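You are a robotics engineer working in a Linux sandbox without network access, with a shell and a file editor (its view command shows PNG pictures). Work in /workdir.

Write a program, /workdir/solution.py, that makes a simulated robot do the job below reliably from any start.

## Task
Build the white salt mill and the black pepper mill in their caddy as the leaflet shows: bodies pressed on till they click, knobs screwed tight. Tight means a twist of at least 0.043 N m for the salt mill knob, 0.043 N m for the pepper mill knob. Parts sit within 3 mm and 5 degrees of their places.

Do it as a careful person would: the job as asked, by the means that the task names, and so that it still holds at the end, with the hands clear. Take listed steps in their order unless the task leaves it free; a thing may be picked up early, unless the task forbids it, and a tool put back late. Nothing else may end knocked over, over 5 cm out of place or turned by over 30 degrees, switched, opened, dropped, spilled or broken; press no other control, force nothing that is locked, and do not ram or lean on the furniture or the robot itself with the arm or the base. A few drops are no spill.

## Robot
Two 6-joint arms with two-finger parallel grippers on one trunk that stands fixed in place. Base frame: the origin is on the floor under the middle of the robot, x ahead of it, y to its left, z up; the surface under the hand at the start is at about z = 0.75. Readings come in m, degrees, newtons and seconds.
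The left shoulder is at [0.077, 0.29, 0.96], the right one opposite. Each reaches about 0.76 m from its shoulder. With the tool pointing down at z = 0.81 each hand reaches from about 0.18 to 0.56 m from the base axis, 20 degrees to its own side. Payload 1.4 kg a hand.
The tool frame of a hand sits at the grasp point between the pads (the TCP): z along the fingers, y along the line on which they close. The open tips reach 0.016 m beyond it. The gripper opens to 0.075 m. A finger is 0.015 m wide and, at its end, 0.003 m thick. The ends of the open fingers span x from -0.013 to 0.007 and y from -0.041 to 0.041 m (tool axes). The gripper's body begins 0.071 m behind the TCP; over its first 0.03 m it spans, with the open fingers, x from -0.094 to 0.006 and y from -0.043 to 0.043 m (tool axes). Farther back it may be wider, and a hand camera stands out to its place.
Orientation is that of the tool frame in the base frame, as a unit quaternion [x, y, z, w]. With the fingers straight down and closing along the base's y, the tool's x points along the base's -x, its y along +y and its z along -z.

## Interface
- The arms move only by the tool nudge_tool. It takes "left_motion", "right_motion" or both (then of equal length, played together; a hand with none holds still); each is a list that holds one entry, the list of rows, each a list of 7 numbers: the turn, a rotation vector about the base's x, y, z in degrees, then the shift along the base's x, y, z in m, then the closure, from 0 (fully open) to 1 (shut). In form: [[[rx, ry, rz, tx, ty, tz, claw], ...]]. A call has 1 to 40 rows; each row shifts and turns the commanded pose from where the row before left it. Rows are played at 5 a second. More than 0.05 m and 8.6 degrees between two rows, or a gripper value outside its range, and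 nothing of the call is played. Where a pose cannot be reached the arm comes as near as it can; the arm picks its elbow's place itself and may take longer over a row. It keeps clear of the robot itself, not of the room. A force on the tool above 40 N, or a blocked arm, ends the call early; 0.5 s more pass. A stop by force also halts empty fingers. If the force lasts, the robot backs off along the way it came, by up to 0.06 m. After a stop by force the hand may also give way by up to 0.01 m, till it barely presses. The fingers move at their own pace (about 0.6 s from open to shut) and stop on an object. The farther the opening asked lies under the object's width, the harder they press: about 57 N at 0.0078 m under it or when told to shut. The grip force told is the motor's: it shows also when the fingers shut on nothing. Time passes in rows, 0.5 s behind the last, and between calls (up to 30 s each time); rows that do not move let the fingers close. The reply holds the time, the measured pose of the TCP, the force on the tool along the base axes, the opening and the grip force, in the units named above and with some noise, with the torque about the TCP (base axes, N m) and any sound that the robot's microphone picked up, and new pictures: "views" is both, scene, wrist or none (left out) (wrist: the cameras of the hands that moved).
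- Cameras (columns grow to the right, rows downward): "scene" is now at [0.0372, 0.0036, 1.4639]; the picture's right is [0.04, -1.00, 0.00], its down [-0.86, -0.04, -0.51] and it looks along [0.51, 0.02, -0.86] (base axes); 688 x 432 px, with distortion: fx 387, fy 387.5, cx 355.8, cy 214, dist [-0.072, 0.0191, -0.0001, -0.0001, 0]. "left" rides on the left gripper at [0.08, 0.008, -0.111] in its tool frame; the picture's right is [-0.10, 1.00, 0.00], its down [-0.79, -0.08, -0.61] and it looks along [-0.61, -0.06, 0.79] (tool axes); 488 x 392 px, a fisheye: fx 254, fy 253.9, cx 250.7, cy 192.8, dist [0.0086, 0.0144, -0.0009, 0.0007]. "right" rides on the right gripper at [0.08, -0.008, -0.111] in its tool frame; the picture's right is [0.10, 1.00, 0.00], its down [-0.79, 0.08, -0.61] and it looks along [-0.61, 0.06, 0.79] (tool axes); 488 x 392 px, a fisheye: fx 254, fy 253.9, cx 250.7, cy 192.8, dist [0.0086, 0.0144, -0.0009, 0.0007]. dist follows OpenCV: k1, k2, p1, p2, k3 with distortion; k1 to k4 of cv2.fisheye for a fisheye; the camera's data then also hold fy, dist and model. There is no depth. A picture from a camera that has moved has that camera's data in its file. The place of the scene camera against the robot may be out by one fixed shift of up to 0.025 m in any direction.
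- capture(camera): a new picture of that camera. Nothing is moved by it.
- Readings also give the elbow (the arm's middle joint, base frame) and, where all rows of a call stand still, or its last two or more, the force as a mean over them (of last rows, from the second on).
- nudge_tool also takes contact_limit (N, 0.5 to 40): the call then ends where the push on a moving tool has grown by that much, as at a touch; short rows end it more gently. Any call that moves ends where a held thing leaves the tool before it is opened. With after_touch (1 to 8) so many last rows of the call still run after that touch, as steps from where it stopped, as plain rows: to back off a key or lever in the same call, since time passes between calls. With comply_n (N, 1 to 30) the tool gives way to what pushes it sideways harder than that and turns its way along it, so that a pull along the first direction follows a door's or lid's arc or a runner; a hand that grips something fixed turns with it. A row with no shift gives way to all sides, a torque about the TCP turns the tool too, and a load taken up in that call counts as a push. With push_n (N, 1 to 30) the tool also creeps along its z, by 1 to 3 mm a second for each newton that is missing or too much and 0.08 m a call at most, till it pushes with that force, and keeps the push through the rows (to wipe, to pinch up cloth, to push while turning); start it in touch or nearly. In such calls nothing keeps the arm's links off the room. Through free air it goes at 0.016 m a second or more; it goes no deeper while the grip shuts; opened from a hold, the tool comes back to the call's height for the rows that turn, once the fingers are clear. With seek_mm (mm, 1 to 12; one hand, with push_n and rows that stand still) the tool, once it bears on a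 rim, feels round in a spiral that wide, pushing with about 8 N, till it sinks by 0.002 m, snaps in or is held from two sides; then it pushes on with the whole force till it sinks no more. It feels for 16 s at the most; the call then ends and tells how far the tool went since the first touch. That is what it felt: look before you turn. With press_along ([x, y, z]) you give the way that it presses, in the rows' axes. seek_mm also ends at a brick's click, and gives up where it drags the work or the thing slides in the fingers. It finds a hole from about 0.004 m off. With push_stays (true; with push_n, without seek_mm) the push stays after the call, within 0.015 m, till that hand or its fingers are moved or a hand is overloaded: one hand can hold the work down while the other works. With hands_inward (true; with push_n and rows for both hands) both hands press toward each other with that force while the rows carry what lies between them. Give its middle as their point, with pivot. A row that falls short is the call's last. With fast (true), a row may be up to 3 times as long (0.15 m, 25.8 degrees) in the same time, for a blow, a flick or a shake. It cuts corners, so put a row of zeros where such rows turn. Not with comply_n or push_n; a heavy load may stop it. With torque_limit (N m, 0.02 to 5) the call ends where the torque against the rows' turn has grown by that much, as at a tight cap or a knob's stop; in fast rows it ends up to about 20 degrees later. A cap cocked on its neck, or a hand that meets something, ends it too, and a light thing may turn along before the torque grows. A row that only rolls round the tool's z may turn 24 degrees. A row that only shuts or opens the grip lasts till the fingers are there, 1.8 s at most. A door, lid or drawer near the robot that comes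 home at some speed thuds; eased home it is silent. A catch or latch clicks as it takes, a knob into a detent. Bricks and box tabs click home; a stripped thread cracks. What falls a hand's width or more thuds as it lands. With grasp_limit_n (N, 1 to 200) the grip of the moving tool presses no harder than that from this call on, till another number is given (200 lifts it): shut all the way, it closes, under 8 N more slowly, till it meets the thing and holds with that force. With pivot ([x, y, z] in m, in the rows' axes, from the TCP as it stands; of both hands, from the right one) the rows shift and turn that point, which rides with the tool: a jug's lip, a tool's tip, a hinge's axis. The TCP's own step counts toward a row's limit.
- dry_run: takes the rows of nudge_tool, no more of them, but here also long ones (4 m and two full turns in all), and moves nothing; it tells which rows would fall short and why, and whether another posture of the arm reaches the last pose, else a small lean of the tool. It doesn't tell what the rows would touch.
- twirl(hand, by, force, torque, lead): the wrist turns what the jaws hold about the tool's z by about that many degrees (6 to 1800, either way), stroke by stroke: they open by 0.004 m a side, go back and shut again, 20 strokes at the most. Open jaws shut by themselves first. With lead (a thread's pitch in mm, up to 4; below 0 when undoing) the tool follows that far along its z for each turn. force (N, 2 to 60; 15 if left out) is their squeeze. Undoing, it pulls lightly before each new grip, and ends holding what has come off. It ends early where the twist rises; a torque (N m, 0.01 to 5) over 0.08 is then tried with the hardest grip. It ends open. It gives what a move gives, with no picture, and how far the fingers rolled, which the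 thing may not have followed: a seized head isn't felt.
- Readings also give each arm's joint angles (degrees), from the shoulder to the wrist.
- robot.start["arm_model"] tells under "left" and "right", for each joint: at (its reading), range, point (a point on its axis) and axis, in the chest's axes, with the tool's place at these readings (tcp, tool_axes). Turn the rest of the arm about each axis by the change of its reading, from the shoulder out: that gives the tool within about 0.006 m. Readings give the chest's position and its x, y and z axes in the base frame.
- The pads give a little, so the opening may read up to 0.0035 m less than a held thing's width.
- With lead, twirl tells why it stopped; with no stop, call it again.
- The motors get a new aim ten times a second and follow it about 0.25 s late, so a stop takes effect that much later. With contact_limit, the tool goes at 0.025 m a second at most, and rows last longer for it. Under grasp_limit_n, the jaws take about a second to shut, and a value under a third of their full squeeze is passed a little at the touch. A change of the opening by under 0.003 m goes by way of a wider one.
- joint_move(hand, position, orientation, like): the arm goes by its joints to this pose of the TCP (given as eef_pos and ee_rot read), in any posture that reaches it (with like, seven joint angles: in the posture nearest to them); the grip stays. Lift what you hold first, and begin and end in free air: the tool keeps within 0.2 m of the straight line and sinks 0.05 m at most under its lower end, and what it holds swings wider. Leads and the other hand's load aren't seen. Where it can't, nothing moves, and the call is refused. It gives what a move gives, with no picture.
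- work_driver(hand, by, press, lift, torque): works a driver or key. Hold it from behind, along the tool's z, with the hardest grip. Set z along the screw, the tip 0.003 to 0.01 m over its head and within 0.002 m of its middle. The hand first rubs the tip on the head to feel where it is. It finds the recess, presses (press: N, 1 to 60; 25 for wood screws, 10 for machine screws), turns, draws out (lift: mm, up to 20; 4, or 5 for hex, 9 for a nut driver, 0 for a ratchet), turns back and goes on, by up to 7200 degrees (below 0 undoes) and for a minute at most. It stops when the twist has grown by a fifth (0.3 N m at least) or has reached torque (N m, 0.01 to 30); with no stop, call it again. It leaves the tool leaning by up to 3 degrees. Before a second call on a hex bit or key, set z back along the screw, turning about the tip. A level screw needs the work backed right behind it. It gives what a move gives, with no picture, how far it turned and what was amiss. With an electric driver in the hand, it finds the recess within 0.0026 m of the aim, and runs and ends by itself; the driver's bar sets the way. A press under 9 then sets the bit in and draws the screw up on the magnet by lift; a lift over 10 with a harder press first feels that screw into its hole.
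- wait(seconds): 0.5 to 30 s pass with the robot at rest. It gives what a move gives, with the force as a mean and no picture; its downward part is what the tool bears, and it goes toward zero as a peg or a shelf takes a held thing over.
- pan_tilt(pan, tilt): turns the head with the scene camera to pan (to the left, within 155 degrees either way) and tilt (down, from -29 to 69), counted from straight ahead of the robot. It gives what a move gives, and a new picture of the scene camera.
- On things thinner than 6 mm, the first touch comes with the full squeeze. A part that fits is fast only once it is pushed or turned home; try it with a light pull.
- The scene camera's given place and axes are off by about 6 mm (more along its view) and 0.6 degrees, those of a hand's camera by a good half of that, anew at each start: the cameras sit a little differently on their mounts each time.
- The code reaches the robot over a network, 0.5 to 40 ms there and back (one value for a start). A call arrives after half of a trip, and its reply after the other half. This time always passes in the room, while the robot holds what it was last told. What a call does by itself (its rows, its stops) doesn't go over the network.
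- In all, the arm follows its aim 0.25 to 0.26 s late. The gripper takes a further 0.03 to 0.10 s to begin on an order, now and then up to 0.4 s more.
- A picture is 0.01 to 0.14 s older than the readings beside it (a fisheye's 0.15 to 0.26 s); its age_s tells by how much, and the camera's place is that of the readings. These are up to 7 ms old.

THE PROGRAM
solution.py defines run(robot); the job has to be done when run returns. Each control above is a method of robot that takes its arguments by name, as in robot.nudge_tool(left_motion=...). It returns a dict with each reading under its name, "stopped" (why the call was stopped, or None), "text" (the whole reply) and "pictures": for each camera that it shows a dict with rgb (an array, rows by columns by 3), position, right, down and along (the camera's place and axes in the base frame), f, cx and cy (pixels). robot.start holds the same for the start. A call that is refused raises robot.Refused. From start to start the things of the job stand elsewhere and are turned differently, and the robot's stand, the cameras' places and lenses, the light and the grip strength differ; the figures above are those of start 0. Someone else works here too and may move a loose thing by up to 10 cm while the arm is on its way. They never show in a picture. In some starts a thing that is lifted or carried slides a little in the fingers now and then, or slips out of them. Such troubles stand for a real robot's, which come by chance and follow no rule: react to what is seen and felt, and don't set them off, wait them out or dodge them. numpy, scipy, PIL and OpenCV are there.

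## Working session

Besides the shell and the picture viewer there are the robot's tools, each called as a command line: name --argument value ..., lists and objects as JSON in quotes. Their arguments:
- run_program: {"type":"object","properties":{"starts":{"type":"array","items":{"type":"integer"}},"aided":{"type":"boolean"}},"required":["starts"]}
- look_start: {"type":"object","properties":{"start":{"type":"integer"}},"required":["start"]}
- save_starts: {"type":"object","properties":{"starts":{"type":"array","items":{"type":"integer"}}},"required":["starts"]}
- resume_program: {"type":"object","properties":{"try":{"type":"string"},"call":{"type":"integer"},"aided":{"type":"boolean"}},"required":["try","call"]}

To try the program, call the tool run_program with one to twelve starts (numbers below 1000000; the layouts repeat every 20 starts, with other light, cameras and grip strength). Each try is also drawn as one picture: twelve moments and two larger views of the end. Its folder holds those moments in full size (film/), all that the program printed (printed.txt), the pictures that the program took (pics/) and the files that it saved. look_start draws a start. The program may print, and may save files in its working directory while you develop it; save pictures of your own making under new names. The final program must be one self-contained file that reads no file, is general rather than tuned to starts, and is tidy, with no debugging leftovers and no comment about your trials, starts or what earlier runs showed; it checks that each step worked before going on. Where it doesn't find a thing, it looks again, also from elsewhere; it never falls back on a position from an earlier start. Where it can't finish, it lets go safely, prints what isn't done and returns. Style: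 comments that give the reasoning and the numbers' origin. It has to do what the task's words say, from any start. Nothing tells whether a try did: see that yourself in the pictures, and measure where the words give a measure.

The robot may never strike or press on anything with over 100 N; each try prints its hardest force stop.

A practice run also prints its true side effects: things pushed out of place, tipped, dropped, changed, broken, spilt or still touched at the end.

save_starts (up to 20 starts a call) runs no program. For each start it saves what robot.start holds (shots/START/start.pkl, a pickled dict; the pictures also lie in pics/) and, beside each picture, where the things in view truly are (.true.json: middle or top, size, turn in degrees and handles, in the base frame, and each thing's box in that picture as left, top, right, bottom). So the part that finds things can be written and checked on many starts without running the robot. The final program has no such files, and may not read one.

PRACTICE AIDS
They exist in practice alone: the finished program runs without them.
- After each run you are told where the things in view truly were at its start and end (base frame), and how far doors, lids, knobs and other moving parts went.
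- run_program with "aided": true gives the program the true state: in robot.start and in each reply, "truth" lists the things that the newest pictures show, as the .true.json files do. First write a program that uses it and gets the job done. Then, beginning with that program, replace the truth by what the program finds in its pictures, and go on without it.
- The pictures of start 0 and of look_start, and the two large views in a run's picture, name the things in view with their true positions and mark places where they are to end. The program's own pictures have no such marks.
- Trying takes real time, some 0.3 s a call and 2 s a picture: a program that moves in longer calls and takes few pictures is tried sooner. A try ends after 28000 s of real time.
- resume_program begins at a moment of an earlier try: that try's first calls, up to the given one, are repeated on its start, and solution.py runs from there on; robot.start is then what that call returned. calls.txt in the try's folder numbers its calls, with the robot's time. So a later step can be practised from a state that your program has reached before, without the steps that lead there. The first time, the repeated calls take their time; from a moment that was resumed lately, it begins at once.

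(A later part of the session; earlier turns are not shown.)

```bash
cd /workdir && cat dev/vis0.py && cat dev/exp1.py && cat tmp/cal1.py && cat tmp/cal2.py
```

```text
import numpy as np, cv2
from scipy.spatial.transform import Rotation as Rot
from scipy.interpolate import PchipInterpolator
TABLE=0.75
def unit(v): return v/np.maximum(np.linalg.norm(v,axis=-1,keepdims=True),1e-12)
class View:
    def __init__(s,pic):
        s.pic=pic;s.rgb=pic['rgb'];s.fish=pic['model']=='fisheye'
        s.K=np.array([[pic['f'],0,pic['cx']],[0,pic['fy'],pic['cy']],[0,0,1.]]);s.k=np.array(pic['dist'],float)
        s.p=np.array(pic['position'],float);s.R=Rot.from_matrix(np.array([pic['right'],pic['down'],pic['along']]).T).as_matrix()
        s.img=cv2.GaussianBlur(s.rgb.astype(np.float32),(0,0),0.6);s.h,s.w=s.rgb.shape[:2]
        s.free=np.ones((s.h,s.w),bool)
    def proj(s,X):
        c=(np.reshape(X,(-1,3))-s.p)@s.R;k=s.k
        if s.fish:
            r=np.hypot(c[:,0],c[:,1])+1e-12;t=np.arctan2(r,c[:,2]);t2=t*t
            m=t*(1+t2*(k[0]+t2*(k[1]+t2*(k[2]+t2*k[3]))))/r;x,y=c[:,0]*m,c[:,1]*m
        else:
            z=np.maximum(c[:,2],1e-3);x,y=c[:,0]/z,c[:,1]/z;r2=np.minimum(x*x+y*y,4);m=1+r2*(k[0]+r2*(k[1]+r2*k[4]))
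            x,y=x*m+2*k[2]*x*y+k[3]*(r2+2*x*x),y*m+k[2]*(r2+2*y*y)+2*k[3]*x*y
        return np.c_[s.K[0,0]*x+s.K[0,2],s.K[1,1]*y+s.K[1,2]]
    def rays(s,uv):
        uv=np.asarray(uv,float).reshape(-1,1,2)
        n=(cv2.fisheye.undistortPoints(uv,s.K,s.k) if s.fish else cv2.undistortPoints(uv,s.K,s.k)).reshape(-1,2)
        return unit(np.c_[n,np.ones(len(n))]@s.R.T)
    def onplane(s,uv,z):
        d=s.rays(uv);return s.p+d*((z-s.p[2])/d[:,2])[:,None]
    def usable(s,uv,m=3):
        i=np.round(uv).astype(int);ok=(i[:,0]>=m)&(i[:,0]<s.w-m)&(i[:,1]>=m)&(i[:,1]<s.h-m)
        ok[ok]=s.free[i[ok,1],i[ok,0]];return ok
    def sample(s,uv,img=None):
        uv=uv.astype(np.float32)
        return cv2.remap(s.img if img is None else img,uv[...,0],uv[...,1],cv2.INTER_CUBIC,borderMode=cv2.BORDER_REPLICATE)
PHI=np.linspace(0,2*np.pi,96,endpoint=False);RING=np.c_[np.cos(PHI),np.sin(PHI),0*PHI];ROUND=np.c_[-np.sin(PHI),np.cos(PHI),0*PHI];UP=np.array([0,0,1.])
class Turned:
    """walls: list of smooth runs [(r,z)..] mm; bore: [(r,z)..]; rims [(r,z)]"""
    def __init__(s,walls,rims,bore=()):
        s.rims=np.array(rims,float).reshape(-1,2)/1000;s.bore=np.array(bore,float).reshape(-1,2)/1000
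        runs=[]
        for w in walls:
            w=np.array(w,float)/1000;t=np.r_[0,np.cumsum(np.linalg.norm(np.diff(w,axis=0),axis=1))]
            f=PchipInterpolator(t,w);u=np.linspace(0,t[-1],max(3,int(t[-1]/0.0007)));d=unit(f(u,1))
            runs.append(np.c_[f(u),d[:,1],-d[:,0]])
        s.runs=runs;s.wall=np.vstack(runs);s.r=s.wall[:,0].max();s.h=s.wall[:,1].max()
    def inside(s,X,m=2e-4):
        r=np.hypot(X[...,0],X[...,1]);z=X[...,2]
        ok=(z>m)&(z<s.h-m)&(r<np.interp(z,s.wall[:,1],s.wall[:,0])-m)
        return ok&(r>np.interp(z,s.bore[:,1],s.bore[:,0])+m) if len(s.bore) else ok
    def edges(s,C):
        X=[RING*r+UP*z for r,z in s.rims];T=[ROUND]*len(X);tag=[np.full(96,i) for i in range(len(X))]
        rho,fc=np.hypot(C[0],C[1])+1e-9,np.arctan2(C[1],C[0])
        for w in s.runs:
            need=w[:,0]-w[:,3]*(C[2]-w[:,1])/np.maximum(w[:,2],1e-3)
            ok=np.abs(need)<rho;a=np.arccos(need[ok]/rho);W=[w[ok],w[ok]];A=[fc+a,fc-a]
            f=rho*np.cos(PHI-fc)[:,None]-need;j,i=np.nonzero(f[:,:-1]*f[:,1:]<0)
            u=(f[j,i]/(f[j,i]-f[j,i+1]))[:,None];W.append(w[i]*(1-u)+w[i+1]*u);A.append(PHI[j])
            W=np.vstack(W);A=np.concatenate(A);e=np.c_[np.cos(A),np.sin(A),0*A]
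            P=e*W[:,:1]+UP*W[:,1:2];X.append(P);T.append(unit(np.cross(e*W[:,2:3]+UP*W[:,3:4],C-P)));tag.append(np.full(len(P),-1))
        return np.vstack(X),np.vstack(T),np.concatenate(tag)
class Slab:
    def __init__(s,size,wells=(),well=(0,0)):
        s.half=np.array(size[:2])/2000;s.h=size[2]/1000;s.r=np.hypot(*s.half);s.wells=np.array(wells,float).reshape(-1,2)/1000;s.wr,s.wd=np.array(well)/1000
        X=[];T=[];tag=[];c=[np.r_[s.half*k,0] for k in((1,1),(-1,1),(-1,-1),(1,-1))]
        for i in range(4):
            for j,(a,b) in enumerate(((c[i]+UP*s.h,c[i-1]+UP*s.h),(c[i],c[i-1]),(c[i],c[i]+UP*s.h))):
                n=int(np.linalg.norm(b-a)/.002);X.append(a+(b-a)*np.linspace(0,1,n+4)[2:-2,None]);T.append(np.tile(unit(b-a),(n,1)));tag.append(np.full(n,j))
        for w in s.wells:
            X.append(RING*s.wr+[*w,s.h]);T.append(ROUND);tag.append(np.full(96,3))
            X.append(RING*s.wr+[*w,s.h-s.wd]);T.append(ROUND);tag.append(np.full(96,4))
        s.all=np.vstack(X),np.vstack(T),np.concatenate(tag)
    def inside(s,X,m=2e-4):
        ok=(np.abs(X[...,:2])<s.half-m).all(-1)&(X[...,2]>m)&(X[...,2]<s.h-m)
        for w in s.wells: ok&=(np.linalg.norm(X[...,:2]-w,axis=-1)>s.wr+m)|(X[...,2]<s.h-s.wd-m)
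        return ok
    def edges(s,C): return s.all
SHAPES={
 'foot':Turned([[(26,0),(26,12)],[(19,12),(19,19)]],[(26,0),(26,12),(19,19),(15.5,19)],[(0,3),(15.5,3.1),(15.5,19)]),
 'ring':Turned([[(18.5,0),(18.5,14)]],[(18.5,0),(18.5,14),(11.5,14)],[(11.5,0),(11.5,14)]),
 'knob':Turned([[(10,0),(10,12),(9.5,15),(7.5,17)]],[(10,0)]),
 'spring':Turned([[(6.5,0),(6.5,16)]],[(6.5,0),(6.5,16)]),
 'head':Turned([[(21,0),(23.3,6),(24,13),(22.5,21),(18,28),(13,32),(8,34)]],[(21,0)]),
 'body':Turned([[(26,0),(25,15),(21,36),(19,52),(20,70),(22,88)]],[(26,0),(22,88),(14,88)],[(14,0),(14,88)]),
 'shaft':Turned([[(3,0),(3,10)],[(11,10),(7,24)],[(3,24),(3,122)],[(2.5,122),(2.5,134)]],[(11,10),(2.5,134)]),
 'caddy':Slab((168,84,18),[(-39,5),(39,5)],(27,6)),
 'holder':Slab((110,48,12)),
}
class Thing:
    def __init__(s,kind,p,R=np.eye(3),name=None):
        s.kind=kind;s.p=np.array(p,float);s.R=np.array(R);s.name=name or kind
    @property
    def shape(s): return SHAPES[s.kind]
    def local(s,X): return (X-s.p)@s.R
def hidden(X,C,things):
    out=np.zeros(len(X),bool);d=C-X;far=np.linalg.norm(d,axis=1);d=d/far[:,None]
    for t in things:
        sh=t.shape;x=t.local(X);e=d@t.R
        a=e[:,0]**2+e[:,1]**2+1e-12;b=(x[:,0]*e[:,0]+x[:,1]*e[:,1])/a;c=b*b-(x[:,0]**2+x[:,1]**2-sh.r**2)/a
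        w=np.sqrt(np.maximum(c,0));ez=np.where(np.abs(e[:,2])<1e-6,1e-6,e[:,2]);z0,z1=-x[:,2]/ez,(sh.h-x[:,2])/ez
        lo=np.maximum(np.maximum(-b-w,np.minimum(z0,z1)),5e-4);hi=np.minimum(np.minimum(-b+w,np.maximum(z0,z1)),far)
        k=np.nonzero((hi>lo)&~out)[0]
        if len(k):
            u=lo[k,None]+(hi-lo)[k,None]*np.linspace(0,1,28)**1.5
            out[k]=sh.inside(x[k,None]+u[...,None]*e[k,None]).any(1)
    return out
def outline(v,t,things,gap=2.0):
    X,T,tag=t.shape.edges(t.local(v.p));W=X@t.R.T+t.p;uv=v.proj(W)
    k=np.nonzero(v.usable(uv))[0]
    cell=np.floor(uv[k]/gap).astype(int);k=k[np.unique(cell[:,0]*4096+cell[:,1],return_index=True)[1]]
    k=k[~hidden(W[k],v.p,things)]
    X,W,uv,tag=X[k],W[k],uv[k],tag[k];d=unit(v.proj(W+T[k]@t.R.T*1e-5)-uv)
    return X,W,uv,np.c_[-d[:,1],d[:,0]],tag
def find_edges(v,uv,n,reach):
    """offset along n of the strongest nearby colour step, and its strength"""
    if not len(uv): return np.zeros(0),np.zeros(0)
    u=np.arange(-reach-1.5,reach+1.51,0.5);c=v.sample(uv[:,None]+u[:,None]*n[:,None])
    g=np.linalg.norm(c[:,2:]-c[:,:-2],axis=2);u=u[2:-2];m=g[:,1:-1]
    peak=(m>=g[:,:-2])&(m>g[:,2:]);sc=np.where(peak,np.sqrt(m)*np.exp(-.5*(u/(reach*.8))**2),0)
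    j=sc.argmax(1);i=np.arange(len(j));a,b,c=g[i,j],g[i,j+1],g[i,j+2]
    return u[j]+0.25*np.clip((a-c)/np.minimum(a-2*b+c,-1e-6),-1,1),np.where(sc[i,j]>0,b,0)
def slope(v,W,uv,n):
    return np.stack([((v.proj(W+e*1e-5)-uv)*n).sum(1) for e in np.eye(3)],1)*1e5
def draw(v,things,scale=2,only=None):
    im=cv2.resize(v.rgb[...,::-1],None,fx=scale,fy=scale,interpolation=cv2.INTER_CUBIC)
    for t in only or things:
        for q in outline(v,t,things,gap=max(.5,4/scale))[2]:
            x,y=np.round((q+.5)*scale-.5).astype(int);im[y,x]=(0,255,0)
    return im
def from_truth(T):
    out=[]
    for t in T:
        k=t['name'].split()[-1]
        if k in SHAPES: out.append(Thing(k,[*t['centre'][:2],t['foot_top_z'][0]],Rot.from_euler('z',t['yaw'],degrees=True).as_matrix(),t['name']))
    return out
def run(robot):
    b=Bot(robot)
    rng=np.random.default_rng(1)
    park={h:(np.array([.22,.50*SIDE[h],.99]),ori(50*SIDE[h],0)) for h in SIDE}
    for h in SIDE: b.goq(h,ik(h,*park[h]))
    b.log.append(('scene',None,None,robot.capture(camera='scene')))
    for h in SIDE:
        s=SIDE[h];Q=[]
        while len(Q)<16:
            p=np.array([rng.uniform(.3,.56),s*rng.uniform(-.08,.36),rng.uniform(.93,.98)])
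            rad=np.degrees(np.arctan2(p[1]-.3*s,p[0]-.06))
            k=len(Q)%4
            if k==0: az,t=rng.uniform(-20,20),rng.uniform(0,35)
            elif k==1: az,t=rng.uniform(-80,80),rng.uniform(-10,20)
            elif k==2: az,t=rng.uniform(90,120),rng.uniform(-45,-10)
            else: az,t=-rng.uniform(90,120),rng.uniform(-45,-10)
            q=ik(h,p,ori(rad+az,t))
            if ok(q,4) and q[2]>np.radians(-62): Q.append(q)
        Q.sort(key=lambda q:q[5])
        for i,q in enumerate(Q):
            q0=ik(h,*b.cmd[h])
            low=min(fk(h,q0+(q-q0)*k/10)[0][2] for k in range(11))
            if low<.92: print('low',low);continue
            b.goq(h,q,still=2,views='wrist')
            if i%8==3:
                for sg in(1,-1):
                    b.goq(h,q+np.radians(sg*3)*np.array([1,.6,.6,.6,1,0.3]))
                    b.goq(h,q,still=2,views='wrist')
        q=ik(h,np.array([.40,.2*s,.95]),ori(-15*s,10));b.goq(h,q,still=2)
        if h=='left':
            for d in list(np.arange(0,2.01,.25))+list(np.arange(1.75,-2.01,-.25))+list(np.arange(-1.75,.6,.25)):
                r=b.goq(h,q+np.radians(d))
                print('ramp',d,np.degrees(q_of(h,r)-q),r[h+'_force'])
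            for k in range(3):
                r=robot.wait(seconds=3);print('wait',np.degrees(q_of(h,r)-q),r[h+'_eef_pos'])
        b.goq(h,ik(h,*park[h]))
    pickle.dump(b.log,open('log.pkl','wb'))
import sys;sys.path.insert(0,'dev')
from base0 import *
from vis0 import *
import json
np.set_printoptions(precision=2)
def gripmask(I):
    m=(np.percentile(I.max(-1),70,axis=0)<75);m[340:]=True
    m=cv2.morphologyEx(m.astype(np.uint8),cv2.MORPH_OPEN,np.ones((2,2)))
    return cv2.dilate(m,np.ones((9,9)))==0
def fitcam(v,things,reaches=(12,8,5,3,2,1.5,1.5),piv=None):
    for reach in reaches:
        J=[];r=[];w=[]
        for t in things:
            if t.kind in('shaft','spring'): continue
            X,W,uv,n,tag=outline(v,t,things)
            if len(X)<5: continue
            d,s=find_edges(v,uv,n,reach);g=slope(v,W,uv,n)
            J.append(-np.c_[g,np.cross(W-piv,g)]);r.append(d);w.append(np.minimum(s/15,1)**2)
        if not J: return 0,0,None
        J,r,w=np.vstack(J),np.concatenate(r),np.concatenate(w);x=np.zeros(6)
        for k in range(8):
            ww=w/(1+((r-J@x)/(reach*.25))**2)
            H=J.T@(J*ww[:,None])+np.diag([1/.01**2]*3+[1/.05**2]*3)*reach**2;x=np.linalg.solve(H,J.T@(ww*r))
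        dR=Rot.from_rotvec(x[3:]).as_matrix();v.p=piv+x[:3]+dR@(v.p-piv);v.R=dR@v.R
    e=r-J@x
    return np.mean((abs(e)<.6)*w),len(e),H
if __name__=='__main__':
  out=[]
  for st in(3,4,12):
    L=pickle.load(open(f'runs/003_start{st}/log.pkl','rb'))
    T={}
    for hh,p,R,r in L:
        for t in r.get('truth',[]): T[(t['name'],tuple(t['centre']))]=t
    things=from_truth(T.values())
    for h in SIDE:
        rs=[r for hh,p,R,r in L if hh==h and h in r.get('pictures',{})]
        free=gripmask(np.array([r['pictures'][h]['rgb'] for r in rs]));good=[];ims=[]
        for r in rs:
            P,R=pose_of(h,r);best=None
            cands=[np.median(good,0)] if good else []
            cands+=[np.r_[0,0,0,np.radians([a,b,c])] for a,b,c in([(0,0,0)]+[(a,b,c) for a in(-2,2) for b in(-2.5,2.5) for c in(-3,3)])]
            for c in cands:
                v=View(r['pictures'][h]);v.free=free;p0,R0=v.p.copy(),v.R.copy()
                dR=Rot.from_rotvec(R@c[3:]).as_matrix();v.p=P+R@c[:3]+dR@(v.p-P);v.R=dR@v.R
                s,n,H=fitcam(v,things,piv=P)
                if best is None or s>best[0]: best=(s,n,v,H)
                if s>.4: break
            s,n,v,H=best;dR=v.R@R0.T;dp=v.p+dR@(P-p0)-P;rv=Rot.from_matrix(dR).as_rotvec()
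            if s>.33: good.append(np.r_[R.T@dp,R.T@rv])
            print(st,h,'%.2f'%s,n,np.degrees(q_of(h,r)).round(0),'w',dp*1000,np.degrees(rv),'tool',R.T@dp*1000,np.degrees(R.T@rv),flush=True)
            out.append(dict(st=st,h=h,s=s,n=n,r=r,p=v.p,R=v.R,H=H,free=free,things=things));ims.append(draw(v,things))
        cv2.imwrite(f'tmp/fit_{st}_{h}.png',np.vstack([np.hstack(ims[i:i+2]) for i in(0,6)]))
  pickle.dump(out,open('tmp/cal1.pkl','wb'))
import sys;sys.path.insert(0,'dev')
from base0 import *
from vis0 import *
np.set_printoptions(precision=2,linewidth=220)
D=pickle.load(open('tmp/cal1.pkl','rb'))
def grav(h,q):
    p,R,P,A=fk(h,q,True)
    # lumped masses
    M=[(1,(P[1]+P[2])/2,1.4),(2,P[2],0.0),(2,(P[2]+P[3])/2,1.0),(3,(P[3]+P[4])/2,.45),(4,P[4]+R[:,2]*.03,.35),(5,P[4]+R[:,2]*.08+R[:,0]*.01,.7)]
    return np.array([sum(np.cross(c-P[j],[0,0,-9.81*m])@A[j] for k,c,m in M if k>=j) for j in range(6)])
for st in(3,4,12):
  L=pickle.load(open(f'runs/003_start{st}/log.pkl','rb'))
  for h in SIDE:
    # backlash state from the history of readings
    hist={};b=np.zeros(6);qp=None
    for hh,p,R,r in L:
        if hh=="scene": continue
        q=q_of(h,r)
        if qp is not None: b=np.clip(b+(q-qp)/np.radians(.3),-1,1)
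        qp=q;hist[r['time']]=b.copy()
    d=[x for x in D if x['st']==st and x['h']==h and x['s']>.5 and x['n']>400]
    rows=[]
    for x in d:
        r=x['r'];P,R=pose_of(h,r);v=View(r['pictures'][h]);dR=x['R']@v.R.T
        y=np.r_[x['p']+dR@(P-v.p)-P,Rot.from_matrix(dR).as_rotvec()]
        q=q_of(h,r);_,_,PP,A=fk(h,q,True);J=np.vstack([np.cross(A,P-PP).T,A.T]);g=grav(h,q)
        mount=np.block([[R,np.zeros((3,3))],[np.zeros((3,3)),R]])
        C=np.linalg.inv(x['H'])*.3**2*8+np.diag([3e-4]*3+[1e-3]*3)**2
        rows.append((y,J,g,mount,hist[r['time']],np.linalg.cholesky(np.linalg.inv(C)).T,q,P))
    base=lambda P:np.block([[np.eye(3),-np.cross(np.eye(3),P-[.06,.3*SIDE[h],.96])],[np.zeros((3,3)),np.eye(3)]])
    for name in('off+mount','+grav','+grav+back','+grav+back+sg','+grav+back+base','+grav+back+sin'):
        A=[];Y=[];A0=[]
        for y,J,g,m,b,W,q,P in rows:
            cols=[J*np.radians(2),m*np.r_[[.003]*3,np.radians([1.]*3)]];sc=[2]*6+[3]*3+[1]*3
            if 'grav' in name: cols.append((J*g*np.radians([.2,.2,.2,1,1,1])));sc+=[.2,.2,.2,1,1,1]
            if 'back' in name: cols.append(J*b*np.radians(.3));sc+=[.3]*6
            if 'sg' in name: cols.append(J*np.tanh(g/.1)*np.radians(.3));sc+=[.3]*6
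            if 'base' in name: cols.append(base(P)*np.r_[[.003]*3,np.radians([.5]*3)]);sc+=[3]*3+[.5]*3
            if 'sin' in name: cols.append(J*(q-np.radians([0,25,0,-25,0,0]))*np.radians(.5));sc+=[.5]*6
            a=np.hstack(cols);A0.append(a);A.append(W@a);Y.append(W@y)
        A,Y=np.vstack(A),np.concatenate(Y);x=np.linalg.solve(A.T@A+np.eye(A.shape[1]),A.T@Y)
        e=np.array([r[0]-a@x for r,a in zip(rows,A0)])
        print(st,h,len(d),name.ljust(17),'chi %.2f'%np.sqrt(np.mean((Y-A@x)**2)),'rms',e[:,:3].std(0)*1000,np.degrees(e[:,3:].std(0)))
        if name in('+grav+back','+grav+back+sin'): print('      ',*(x*sc).reshape(-1,6))
```

```bash
cd /workdir && ls shots/4 shots/4/pics runs/003_start4 runs/003_start4/film && cat shots/4/pics/*scene.true.json | python3 -c "
import json,sys
d=json.load(sys.stdin)
print(type(d))
for t in (d if isinstance(d,list) else d.get('things',d)): print(t)
"; cat runs/003_start4/calls.txt | head -20
```

```text
runs/003_start4:
calls.txt
film
film.png
log.pkl
pics
printed.txt
solution.py

runs/003_start4/film:
00_0s.png
01_6s.png
02_26s.png
03_40s.png
04_52s.png
05_64s.png
06_81s.png
07_93s.png
08_106s.png
09_124s.png
10_149s.png
11_162s.png

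shots/4:
pics
start.pkl

shots/4/pics:
000_left.json
000_left.png
000_left.true.json
000_right.json
000_right.png
000_right.true.json
000_scene.json
000_scene.png
000_scene.true.json
<class 'dict'>
{'name': 'mill caddy', 'centre': [0.356, -0.012, 0.759], 'size': [0.168, 0.084, 0.018], 'yaw': 177.0, 'tilt': 0, 'foot_top_z': [0.75, 0.768], 'box': [351, 220, 396, 301]}
{'name': 'salt mill foot', 'centre': [0.504, 0.216, 0.759], 'size': [0.052, 0.052, 0.019], 'yaw': 128.0, 'tilt': 0, 'foot_top_z': [0.75, 0.769]}
{'name': 'salt grinder shaft', 'centre': [0.525, 0.117, 0.819], 'size': [0.022, 0.022, 0.134], 'yaw': -87.0, 'tilt': 0, 'foot_top_z': [0.752, 0.886], 'box': [315, 179, 320, 194]}
{'name': 'salt grinder ring', 'centre': [0.695, 0.359, 0.757], 'size': [0.037, 0.037, 0.014], 'yaw': -3.0, 'tilt': 0, 'foot_top_z': [0.75, 0.764]}
{'name': 'mill spring', 'centre': [0.425, 0.165, 0.758], 'size': [0.013, 0.013, 0.016], 'yaw': 1.0, 'tilt': 0, 'foot_top_z': [0.75, 0.766], 'box': [289, 224, 296, 232]}
{'name': 'salt mill head', 'centre': [0.615, 0.033, 0.767], 'size': [0.048, 0.048, 0.034], 'yaw': 9.0, 'tilt': 0, 'foot_top_z': [0.75, 0.784], 'box': [346, 148, 366, 168]}
{'name': 'pepper mill foot', 'centre': [0.384, -0.246, 0.759], 'size': [0.052, 0.052, 0.019], 'yaw': -7.0, 'tilt': 0, 'foot_top_z': [0.75, 0.769], 'box': [474, 237, 500, 262]}
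{'name': 'pepper grinder shaft', 'centre': [0.528, 0.057, 0.819], 'size': [0.022, 0.022, 0.134], 'yaw': -87.0, 'tilt': 0, 'foot_top_z': [0.752, 0.886], 'box': [340, 152, 350, 193]}
{'name': 'pepper grinder ring', 'centre': [0.587, -0.246, 0.757], 'size': [0.037, 0.037, 0.014], 'yaw': -12.0, 'tilt': 0, 'foot_top_z': [0.75, 0.764], 'box': [465, 164, 482, 179]}
{'name': 'mill spring', 'centre': [0.703, -0.303, 0.758], 'size': [0.013, 0.013, 0.016], 'yaw': -147.0, 'tilt': 0, 'foot_top_z': [0.75, 0.766], 'box': [486, 132, 492, 140]}
{'name': 'pepper mill head', 'centre': [0.531, -0.154, 0.767], 'size': [0.048, 0.048, 0.034], 'yaw': 16.0, 'tilt': 0, 'foot_top_z': [0.75, 0.784], 'box': [427, 178, 449, 199]}
{'name': 'salt mill body', 'centre': [0.516, 0.319, 0.794], 'size': [0.052, 0.052, 0.088], 'yaw': -105.0, 'tilt': 0, 'foot_top_z': [0.75, 0.838], 'box': [208, 162, 243, 204]}
{'name': 'salt mill knob', 'centre': [0.405, 0.124, 0.758], 'size': [0.02, 0.02, 0.017], 'yaw': -29.0, 'tilt': 0, 'foot_top_z': [0.75, 0.767], 'box': [306, 232, 315, 242]}
{'name': 'pepper mill body', 'centre': [0.53, -0.034, 0.794], 'size': [0.052, 0.052, 0.088], 'yaw': 167.0, 'tilt': 0, 'foot_top_z': [0.75, 0.838], 'box': [373, 159, 398, 202]}
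{'name': 'pepper mill knob', 'centre': [0.502, -0.241, 0.758], 'size': [0.02, 0.02, 0.017], 'yaw': 51.0, 'tilt': 0, 'foot_top_z': [0.75, 0.767], 'box': [471, 197, 482, 207]}
{'name': 'shaft holder', 'centre': [0.527, 0.087, 0.756], 'size': [0.11, 0.048, 0.012], 'yaw': -87.0, 'tilt': 0, 'foot_top_z': [0.75, 0.762], 'box': [315, 180, 356, 201]}
1 3.9 s nudge_tool
2 5.9 s nudge_tool
3 5.9 s capture
4 12.6 s nudge_tool
5 14.5 s nudge_tool
6 16.9 s nudge_tool
7 18.3 s nudge_tool
8 19.2 s nudge_tool
9 20.6 s nudge_tool
10 21.6 s nudge_tool
11 23.0 s nudge_tool
12 25.5 s nudge_tool
13 27.7 s nudge_tool
14 29.4 s nudge_tool
15 32.2 s nudge_tool
16 34.6 s nudge_tool
17 37.1 s nudge_tool
18 40.3 s nudge_tool
19 42.1 s nudge_tool
20 42.8 s nudge_tool
```

look_start --start 4

```text
time: 0.0
left_eef_pos: [0.3095, 0.1221, 0.9706]
left_ee_rot: [0.001, 1.0, 0.011, -0.006]
left_force: [0.0, -0.2, 0.0]
left_moment: [0.0, -0.01, 0.02]
left_grip_width: 0.0751
left_grasp_force: 0.1
left_joint angles: [31.6, 16.8, 0.0, 87.5, 76.9, 90.8, 31.5]
left_elbow: [0.1441, 0.2448, 1.2134]
right_eef_pos: [0.2595, -0.4699, 0.9673]
right_ee_rot: [0.002, 1.0, -0.004, -0.001]
right_force: [-0.3, -0.3, 0.7]
right_moment: [0.02, -0.01, 0.01]
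right_grip_width: 0.075
right_grasp_force: 0.1
right_joint angles: [-34.7, 5.3, 0.0, 102.0, 72.6, 90.4, -34.5]
right_elbow: [0.0979, -0.327, 1.225]
chest position: [0.0001, 0.0001, 0.9599]
chest axes: [[1.0, 0.0004, 0.0], [-0.0004, 1.0, 0.0], [0.0, 0.0, 1.0]]
head pan, tilt: [0.9, 58.4]
pictures: runs/004_start4/pics/000_scene.png, runs/004_start4/pics/000_right.png, runs/004_start4/pics/000_left.png
```

View /workdir/runs/004_start4/pics/000_scene.png

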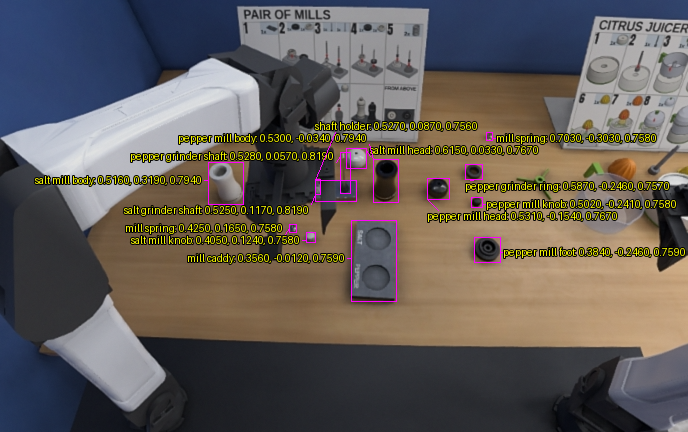

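View /workdir/tmp/fit_4_left.png

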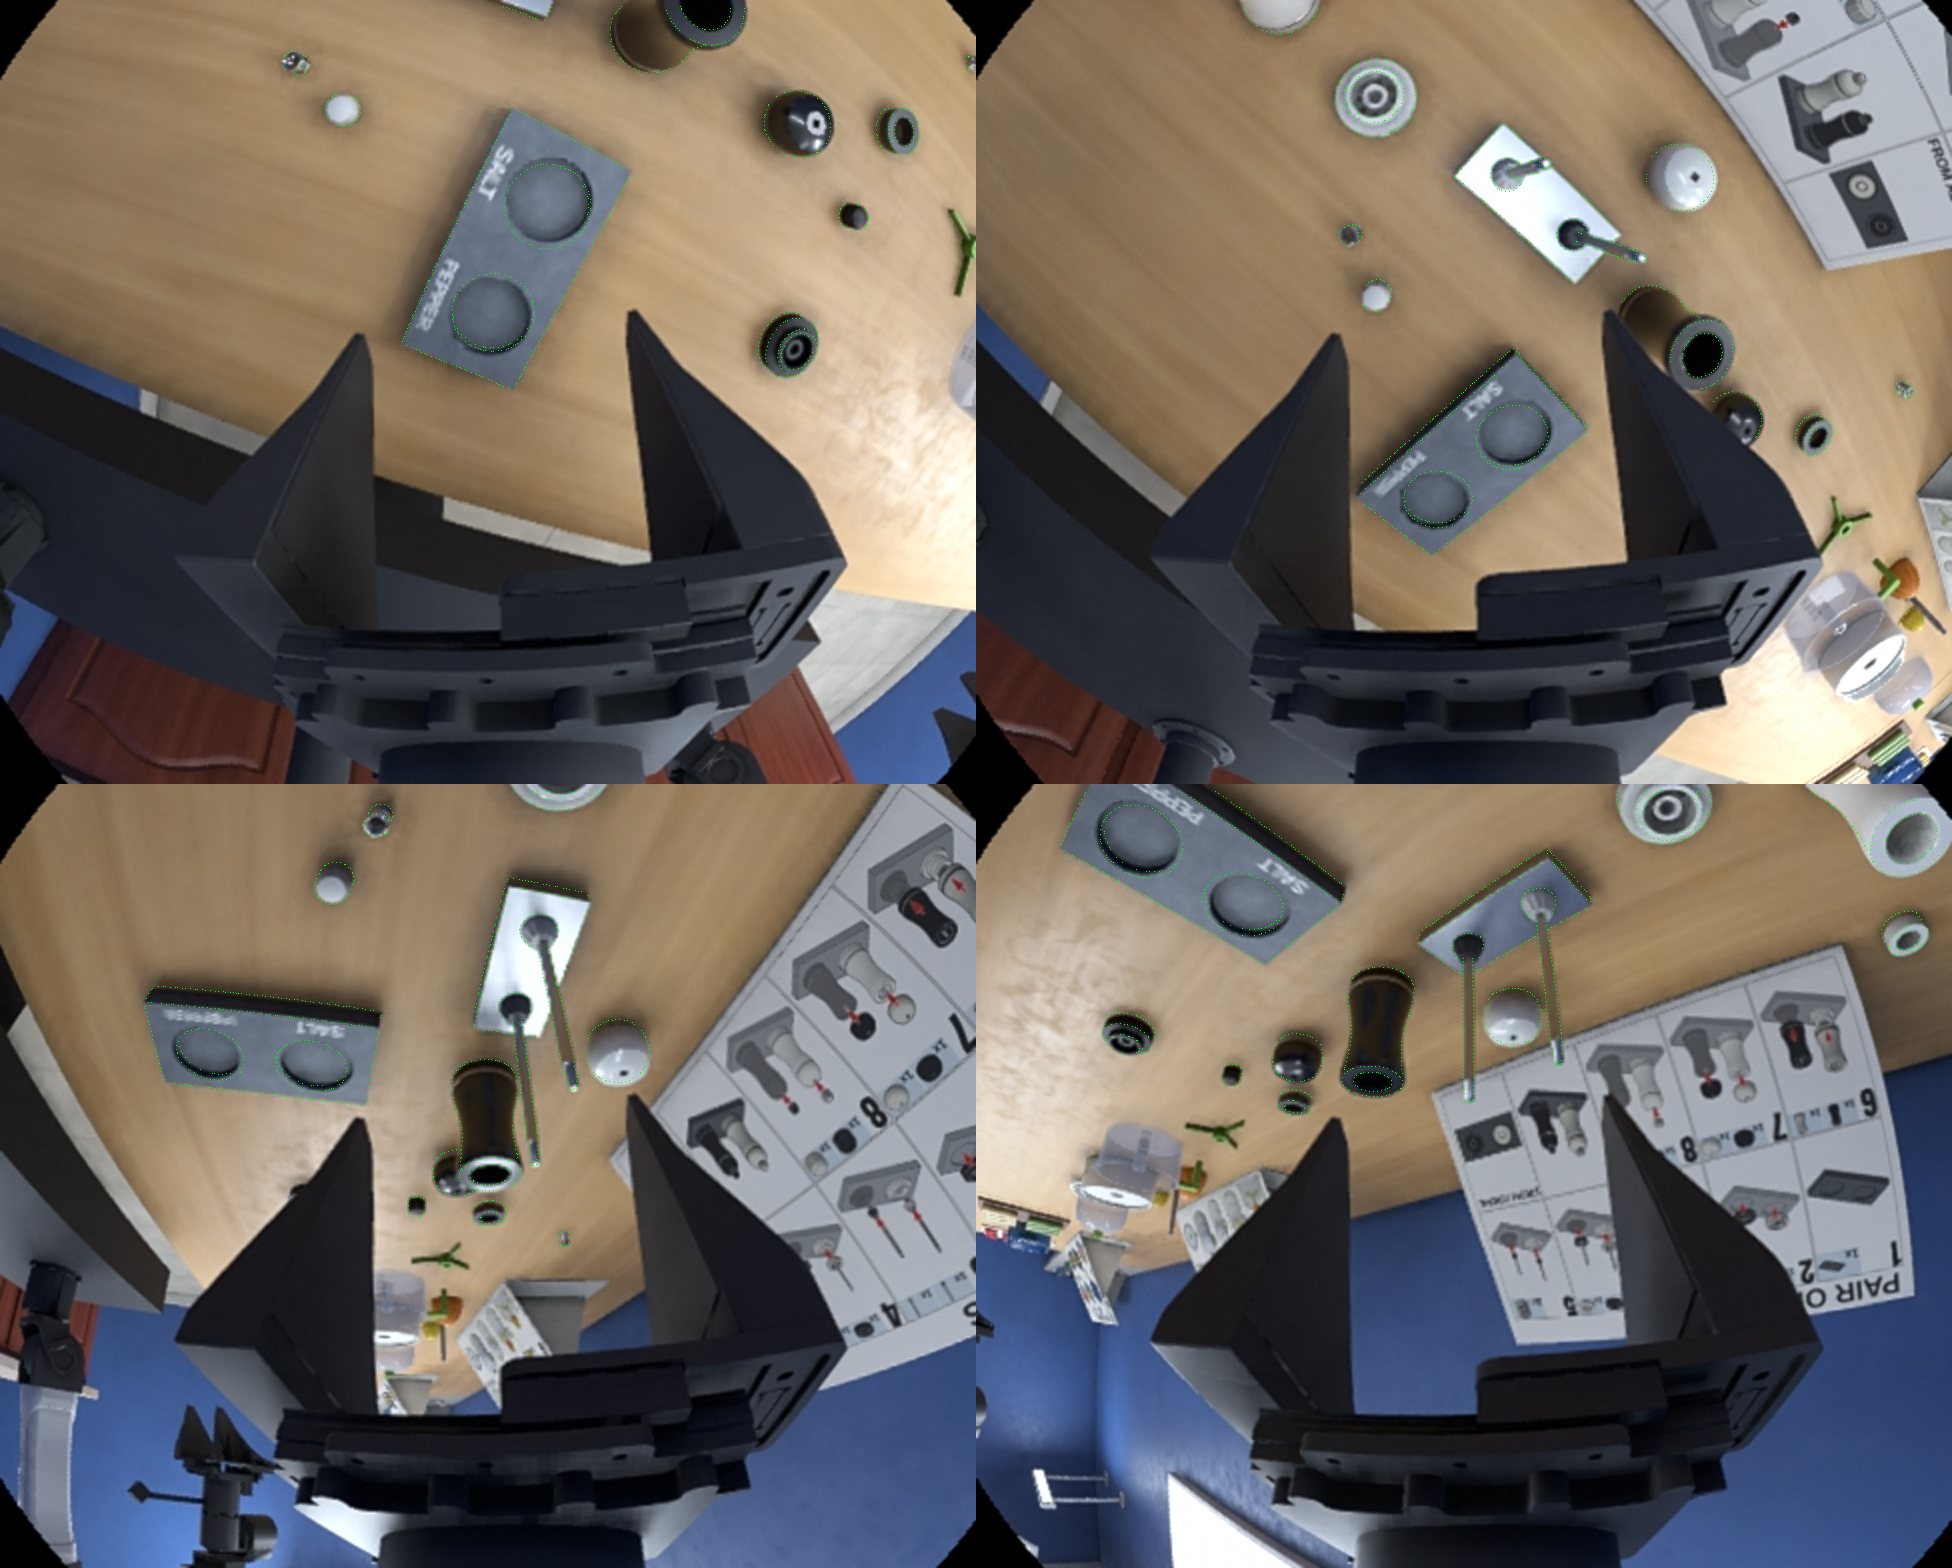

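```bash
cd /workdir && grep -E "ramp|wait" runs/003_start4/printed.txt | head -45; python3 - <<'E'
import pickle
L=pickle.load(open('runs/003_start4/log.pkl','rb'))
r=L[5][3]
print(r['text']);print({k:v for k,v in r['pictures']['left'].items() if k!='rgb'})
print({k:v for k,v in r.items() if k not in('pictures','text','truth')})
E
```

```text
ramp 0.0 [-0.2649  0.5861 -0.461   0.8722 -0.6318  0.3852] [2.3, 0.0, 1.1]
ramp 0.25 [-0.1649  0.6861 -0.461   0.8722 -0.1318  0.4852] [1.1, -1.4, 0.8]
ramp 0.5 [-0.0649  0.6861  0.139   0.8722  0.3682  0.5852] [1.1, -0.4, 1.3]
ramp 0.75 [0.3351 0.6861 1.039  0.8722 0.4682 0.4852] [-1.5, 0.3, -1.2]
ramp 1.0 [0.7351 0.5861 1.139  0.8722 0.3682 0.5852] [1.2, -1.0, 1.0]
ramp 1.25 [0.9351 0.6861 1.139  1.2722 0.7682 0.7852] [-2.3, 0.8, -0.8]
ramp 1.5 [1.2351 0.6861 1.339  1.1722 0.9682 1.1852] [0.0, -0.4, 1.5]
ramp 1.75 [1.4351 0.9861 1.539  1.3722 1.5682 1.3852] [-1.0, -0.2, -0.3]
ramp 2.0 [1.6351 1.1861 1.839  1.4722 1.5682 1.6852] [1.0, -0.6, 0.7]
ramp 1.75 [1.4351 1.1861 1.839  1.4722 1.5682 1.6852] [0.4, 0.7, 0.7]
ramp 1.5 [1.6351 1.1861 1.839  1.4722 1.4682 1.5852] [-0.6, 0.3, -0.4]
ramp 1.25 [1.4351 1.1861 1.739  1.4722 1.4682 1.5852] [-1.6, 1.1, -1.8]
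ramp 1.0 [1.3351 1.1861 1.539  1.3722 1.3682 1.2852] [-1.2, 0.0, -0.1]
ramp 0.75 [1.2351 1.1861 1.439  1.2722 1.1682 1.1852] [0.6, 0.9, -0.7]
ramp 0.5 [0.8351 1.0861 1.239  0.9722 1.1682 0.8852] [-1.5, 1.7, -2.3]
ramp 0.25 [0.6351 0.9861 1.039  0.7722 0.9682 0.7852] [-1.0, 0.7, -1.8]
ramp 0.0 [0.4351 0.3861 0.639  0.2722 0.4682 0.0852] [1.1, 0.6, 0.1]
ramp -0.25 [0.0351 0.1861 0.339  0.1722 0.4682 0.0852] [-2.3, 1.2, -1.0]
ramp -0.5 [-0.1649  0.0861  0.039  -0.1278  0.0682 -0.0148] [2.1, -0.6, -0.4]
ramp -0.75 [-0.4649  0.0861 -0.061  -0.2278 -0.1318 -0.3148] [2.5, -0.7, -0.6]
ramp -1.0 [-0.6649 -0.2139 -0.461  -0.5278 -0.4318 -0.5148] [-0.2, 0.6, -1.3]
ramp -1.25 [-0.9649 -0.4139 -0.761  -0.6278 -0.7318 -0.9148] [3.2, -0.3, 0.4]
ramp -1.5 [-1.4649 -0.7139 -0.761  -0.9278 -0.8318 -0.9148] [1.1, -0.4, -0.4]
ramp -1.75 [-1.4649 -1.2139 -1.061  -1.3278 -1.1318 -1.2148] [1.4, 0.0, 0.0]
ramp -2.0 [-1.6649 -1.4139 -1.261  -1.6278 -1.5318 -1.6148] [1.0, 0.4, 0.7]
ramp -1.75 [-1.6649 -1.3139 -1.261  -1.6278 -1.4318 -1.6148] [0.6, -0.2, -0.2]
ramp -1.5 [-1.4649 -1.4139 -1.261  -1.5278 -1.3318 -1.6148] [1.9, -0.1, 0.5]
ramp -1.25 [-1.3649 -1.3139 -1.261  -1.3278 -1.4318 -1.6148] [2.8, -0.5, 1.1]
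ramp -1.0 [-1.2649 -1.3139 -1.261  -1.2278 -1.2318 -1.4148] [0.6, 0.1, 0.7]
ramp -0.75 [-0.9649 -1.3139 -1.061  -1.1278 -1.1318 -1.3148] [1.7, -0.7, 0.7]
ramp -0.5 [-0.8649 -1.2139 -0.761  -0.8278 -0.8318 -0.8148] [1.1, -0.6, 1.1]
ramp -0.25 [-0.5649 -1.0139 -0.461  -0.7278 -0.7318 -0.7148] [0.1, 0.6, 0.5]
ramp 0.0 [-0.3649 -0.7139 -0.261  -0.3278 -0.4318 -0.3148] [-0.4, -0.3, 0.2]
ramp 0.25 [ 0.1351 -0.5139  0.139  -0.2278 -0.4318 -0.3148] [-2.2, 0.2, -0.3]
ramp 0.5 [ 0.3351 -0.0139  0.139   0.0722  0.0682  0.0852] [-1.7, 0.4, 0.0]
wait [ 0.4351 -0.0139  0.139   0.0722  0.0682  0.0852] [0.3997, 0.2027, 0.9492]
wait [ 0.4351 -0.0139  0.239   0.0722  0.0682  0.0852] [0.3996, 0.2029, 0.949]
wait [ 0.4351 -0.0139  0.239   0.0722  0.0682  0.0852] [0.3996, 0.203, 0.9488]
time: 16.9
left_eef_pos: [0.4659, 0.2929, 0.9545]
left_ee_rot: [0.754, 0.641, 0.1, -0.098]
left_force: [3.8, -0.2, 0.4]
left_mean force: [4.02, -1.32, 0.96]
left_moment: [0.01, 0.0, -0.03]
left_grip_width: 0.0751
left_grasp_force: 0.0
left_joint angles: [13.5, 31.3, 0.0, 74.6, 76.5, 105.9, -85.5]
left_elbow: [0.2163, 0.2642, 1.1874]
right_eef_pos: [0.2204, -0.5008, 0.9887]
right_ee_rot: [0.419, 0.908, -0.005, 0.005]
right_force: [-1.3, 1.8, -0.8]
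right_mean force: [-1.02, 1.46, -1.24]
right_moment: [-0.01, 0.0, -0.01]
right_grip_width: 0.075
right_grasp_force: 0.1
right_joint angles: [-51.0, 5.5, 0.0, 96.7, 77.0, 90.2, -1.5]
right_elbow: [0.0898, -0.3346, 1.2225]
left joints allow a turn about the tool's z of: [30.0, -210.0]
chest position: [0.0001, 0.0001, 0.9599]
chest axes: [[1.0, 0.0, 0.0], [0.0, 1.0, 0.0], [0.0, 0.0, 1.0]]
head pan, tilt: [0.9, 58.4]
{'position': array([0.4835, 0.3374, 1.0835]), 'right': array([ 0.9671, -0.2505, -0.0452]), 'down': array([-0.2166, -0.9029,  0.3714]), 'along': array([-0.1339, -0.3494, -0.9274]), 'f': 254.0, 'cx': 250.7, 'cy': 192.8, 'fy': 253.9, 'dist': array([ 0.0086,  0.0144, -0.0009,  0.0007]), 'model': 'fisheye', 'age_s': 0.189}
{'stopped': None, 'time': 16.9, 'left_eef_pos': [0.4659, 0.2929, 0.9545], 'left_ee_rot': [0.754, 0.641, 0.1, -0.098], 'left_force': [3.8, -0.2, 0.4], 'left_mean force': [4.02, -1.32, 0.96], 'left_moment': [0.01, 0.0, -0.03], 'left_grip_width': 0.0751, 'left_grasp_force': 0.0, 'left_joint angles': [13.5, 31.3, 0.0, 74.6, 76.5, 105.9, -85.5], 'left_elbow': [0.2163, 0.2642, 1.1874], 'right_eef_pos': [0.2204, -0.5008, 0.9887], 'right_ee_rot': [0.419, 0.908, -0.005, 0.005], 'right_force': [-1.3, 1.8, -0.8], 'right_mean force': [-1.02, 1.46, -1.24], 'right_moment': [-0.01, 0.0, -0.01], 'right_grip_width': 0.075, 'right_grasp_force': 0.1, 'right_joint angles': [-51.0, 5.5, 0.0, 96.7, 77.0, 90.2, -1.5], 'right_elbow': [0.0898, -0.3346, 1.2225], "left joints allow a turn about the tool's z of": [30.0, -210.0], 'chest position': [0.0001, 0.0001, 0.9599], 'chest axes': [[1.0, 0.0, 0.0], [0.0, 1.0, 0.0], [0.0, 0.0, 1.0]], 'head pan, tilt': [0.9, 58.4]}
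```

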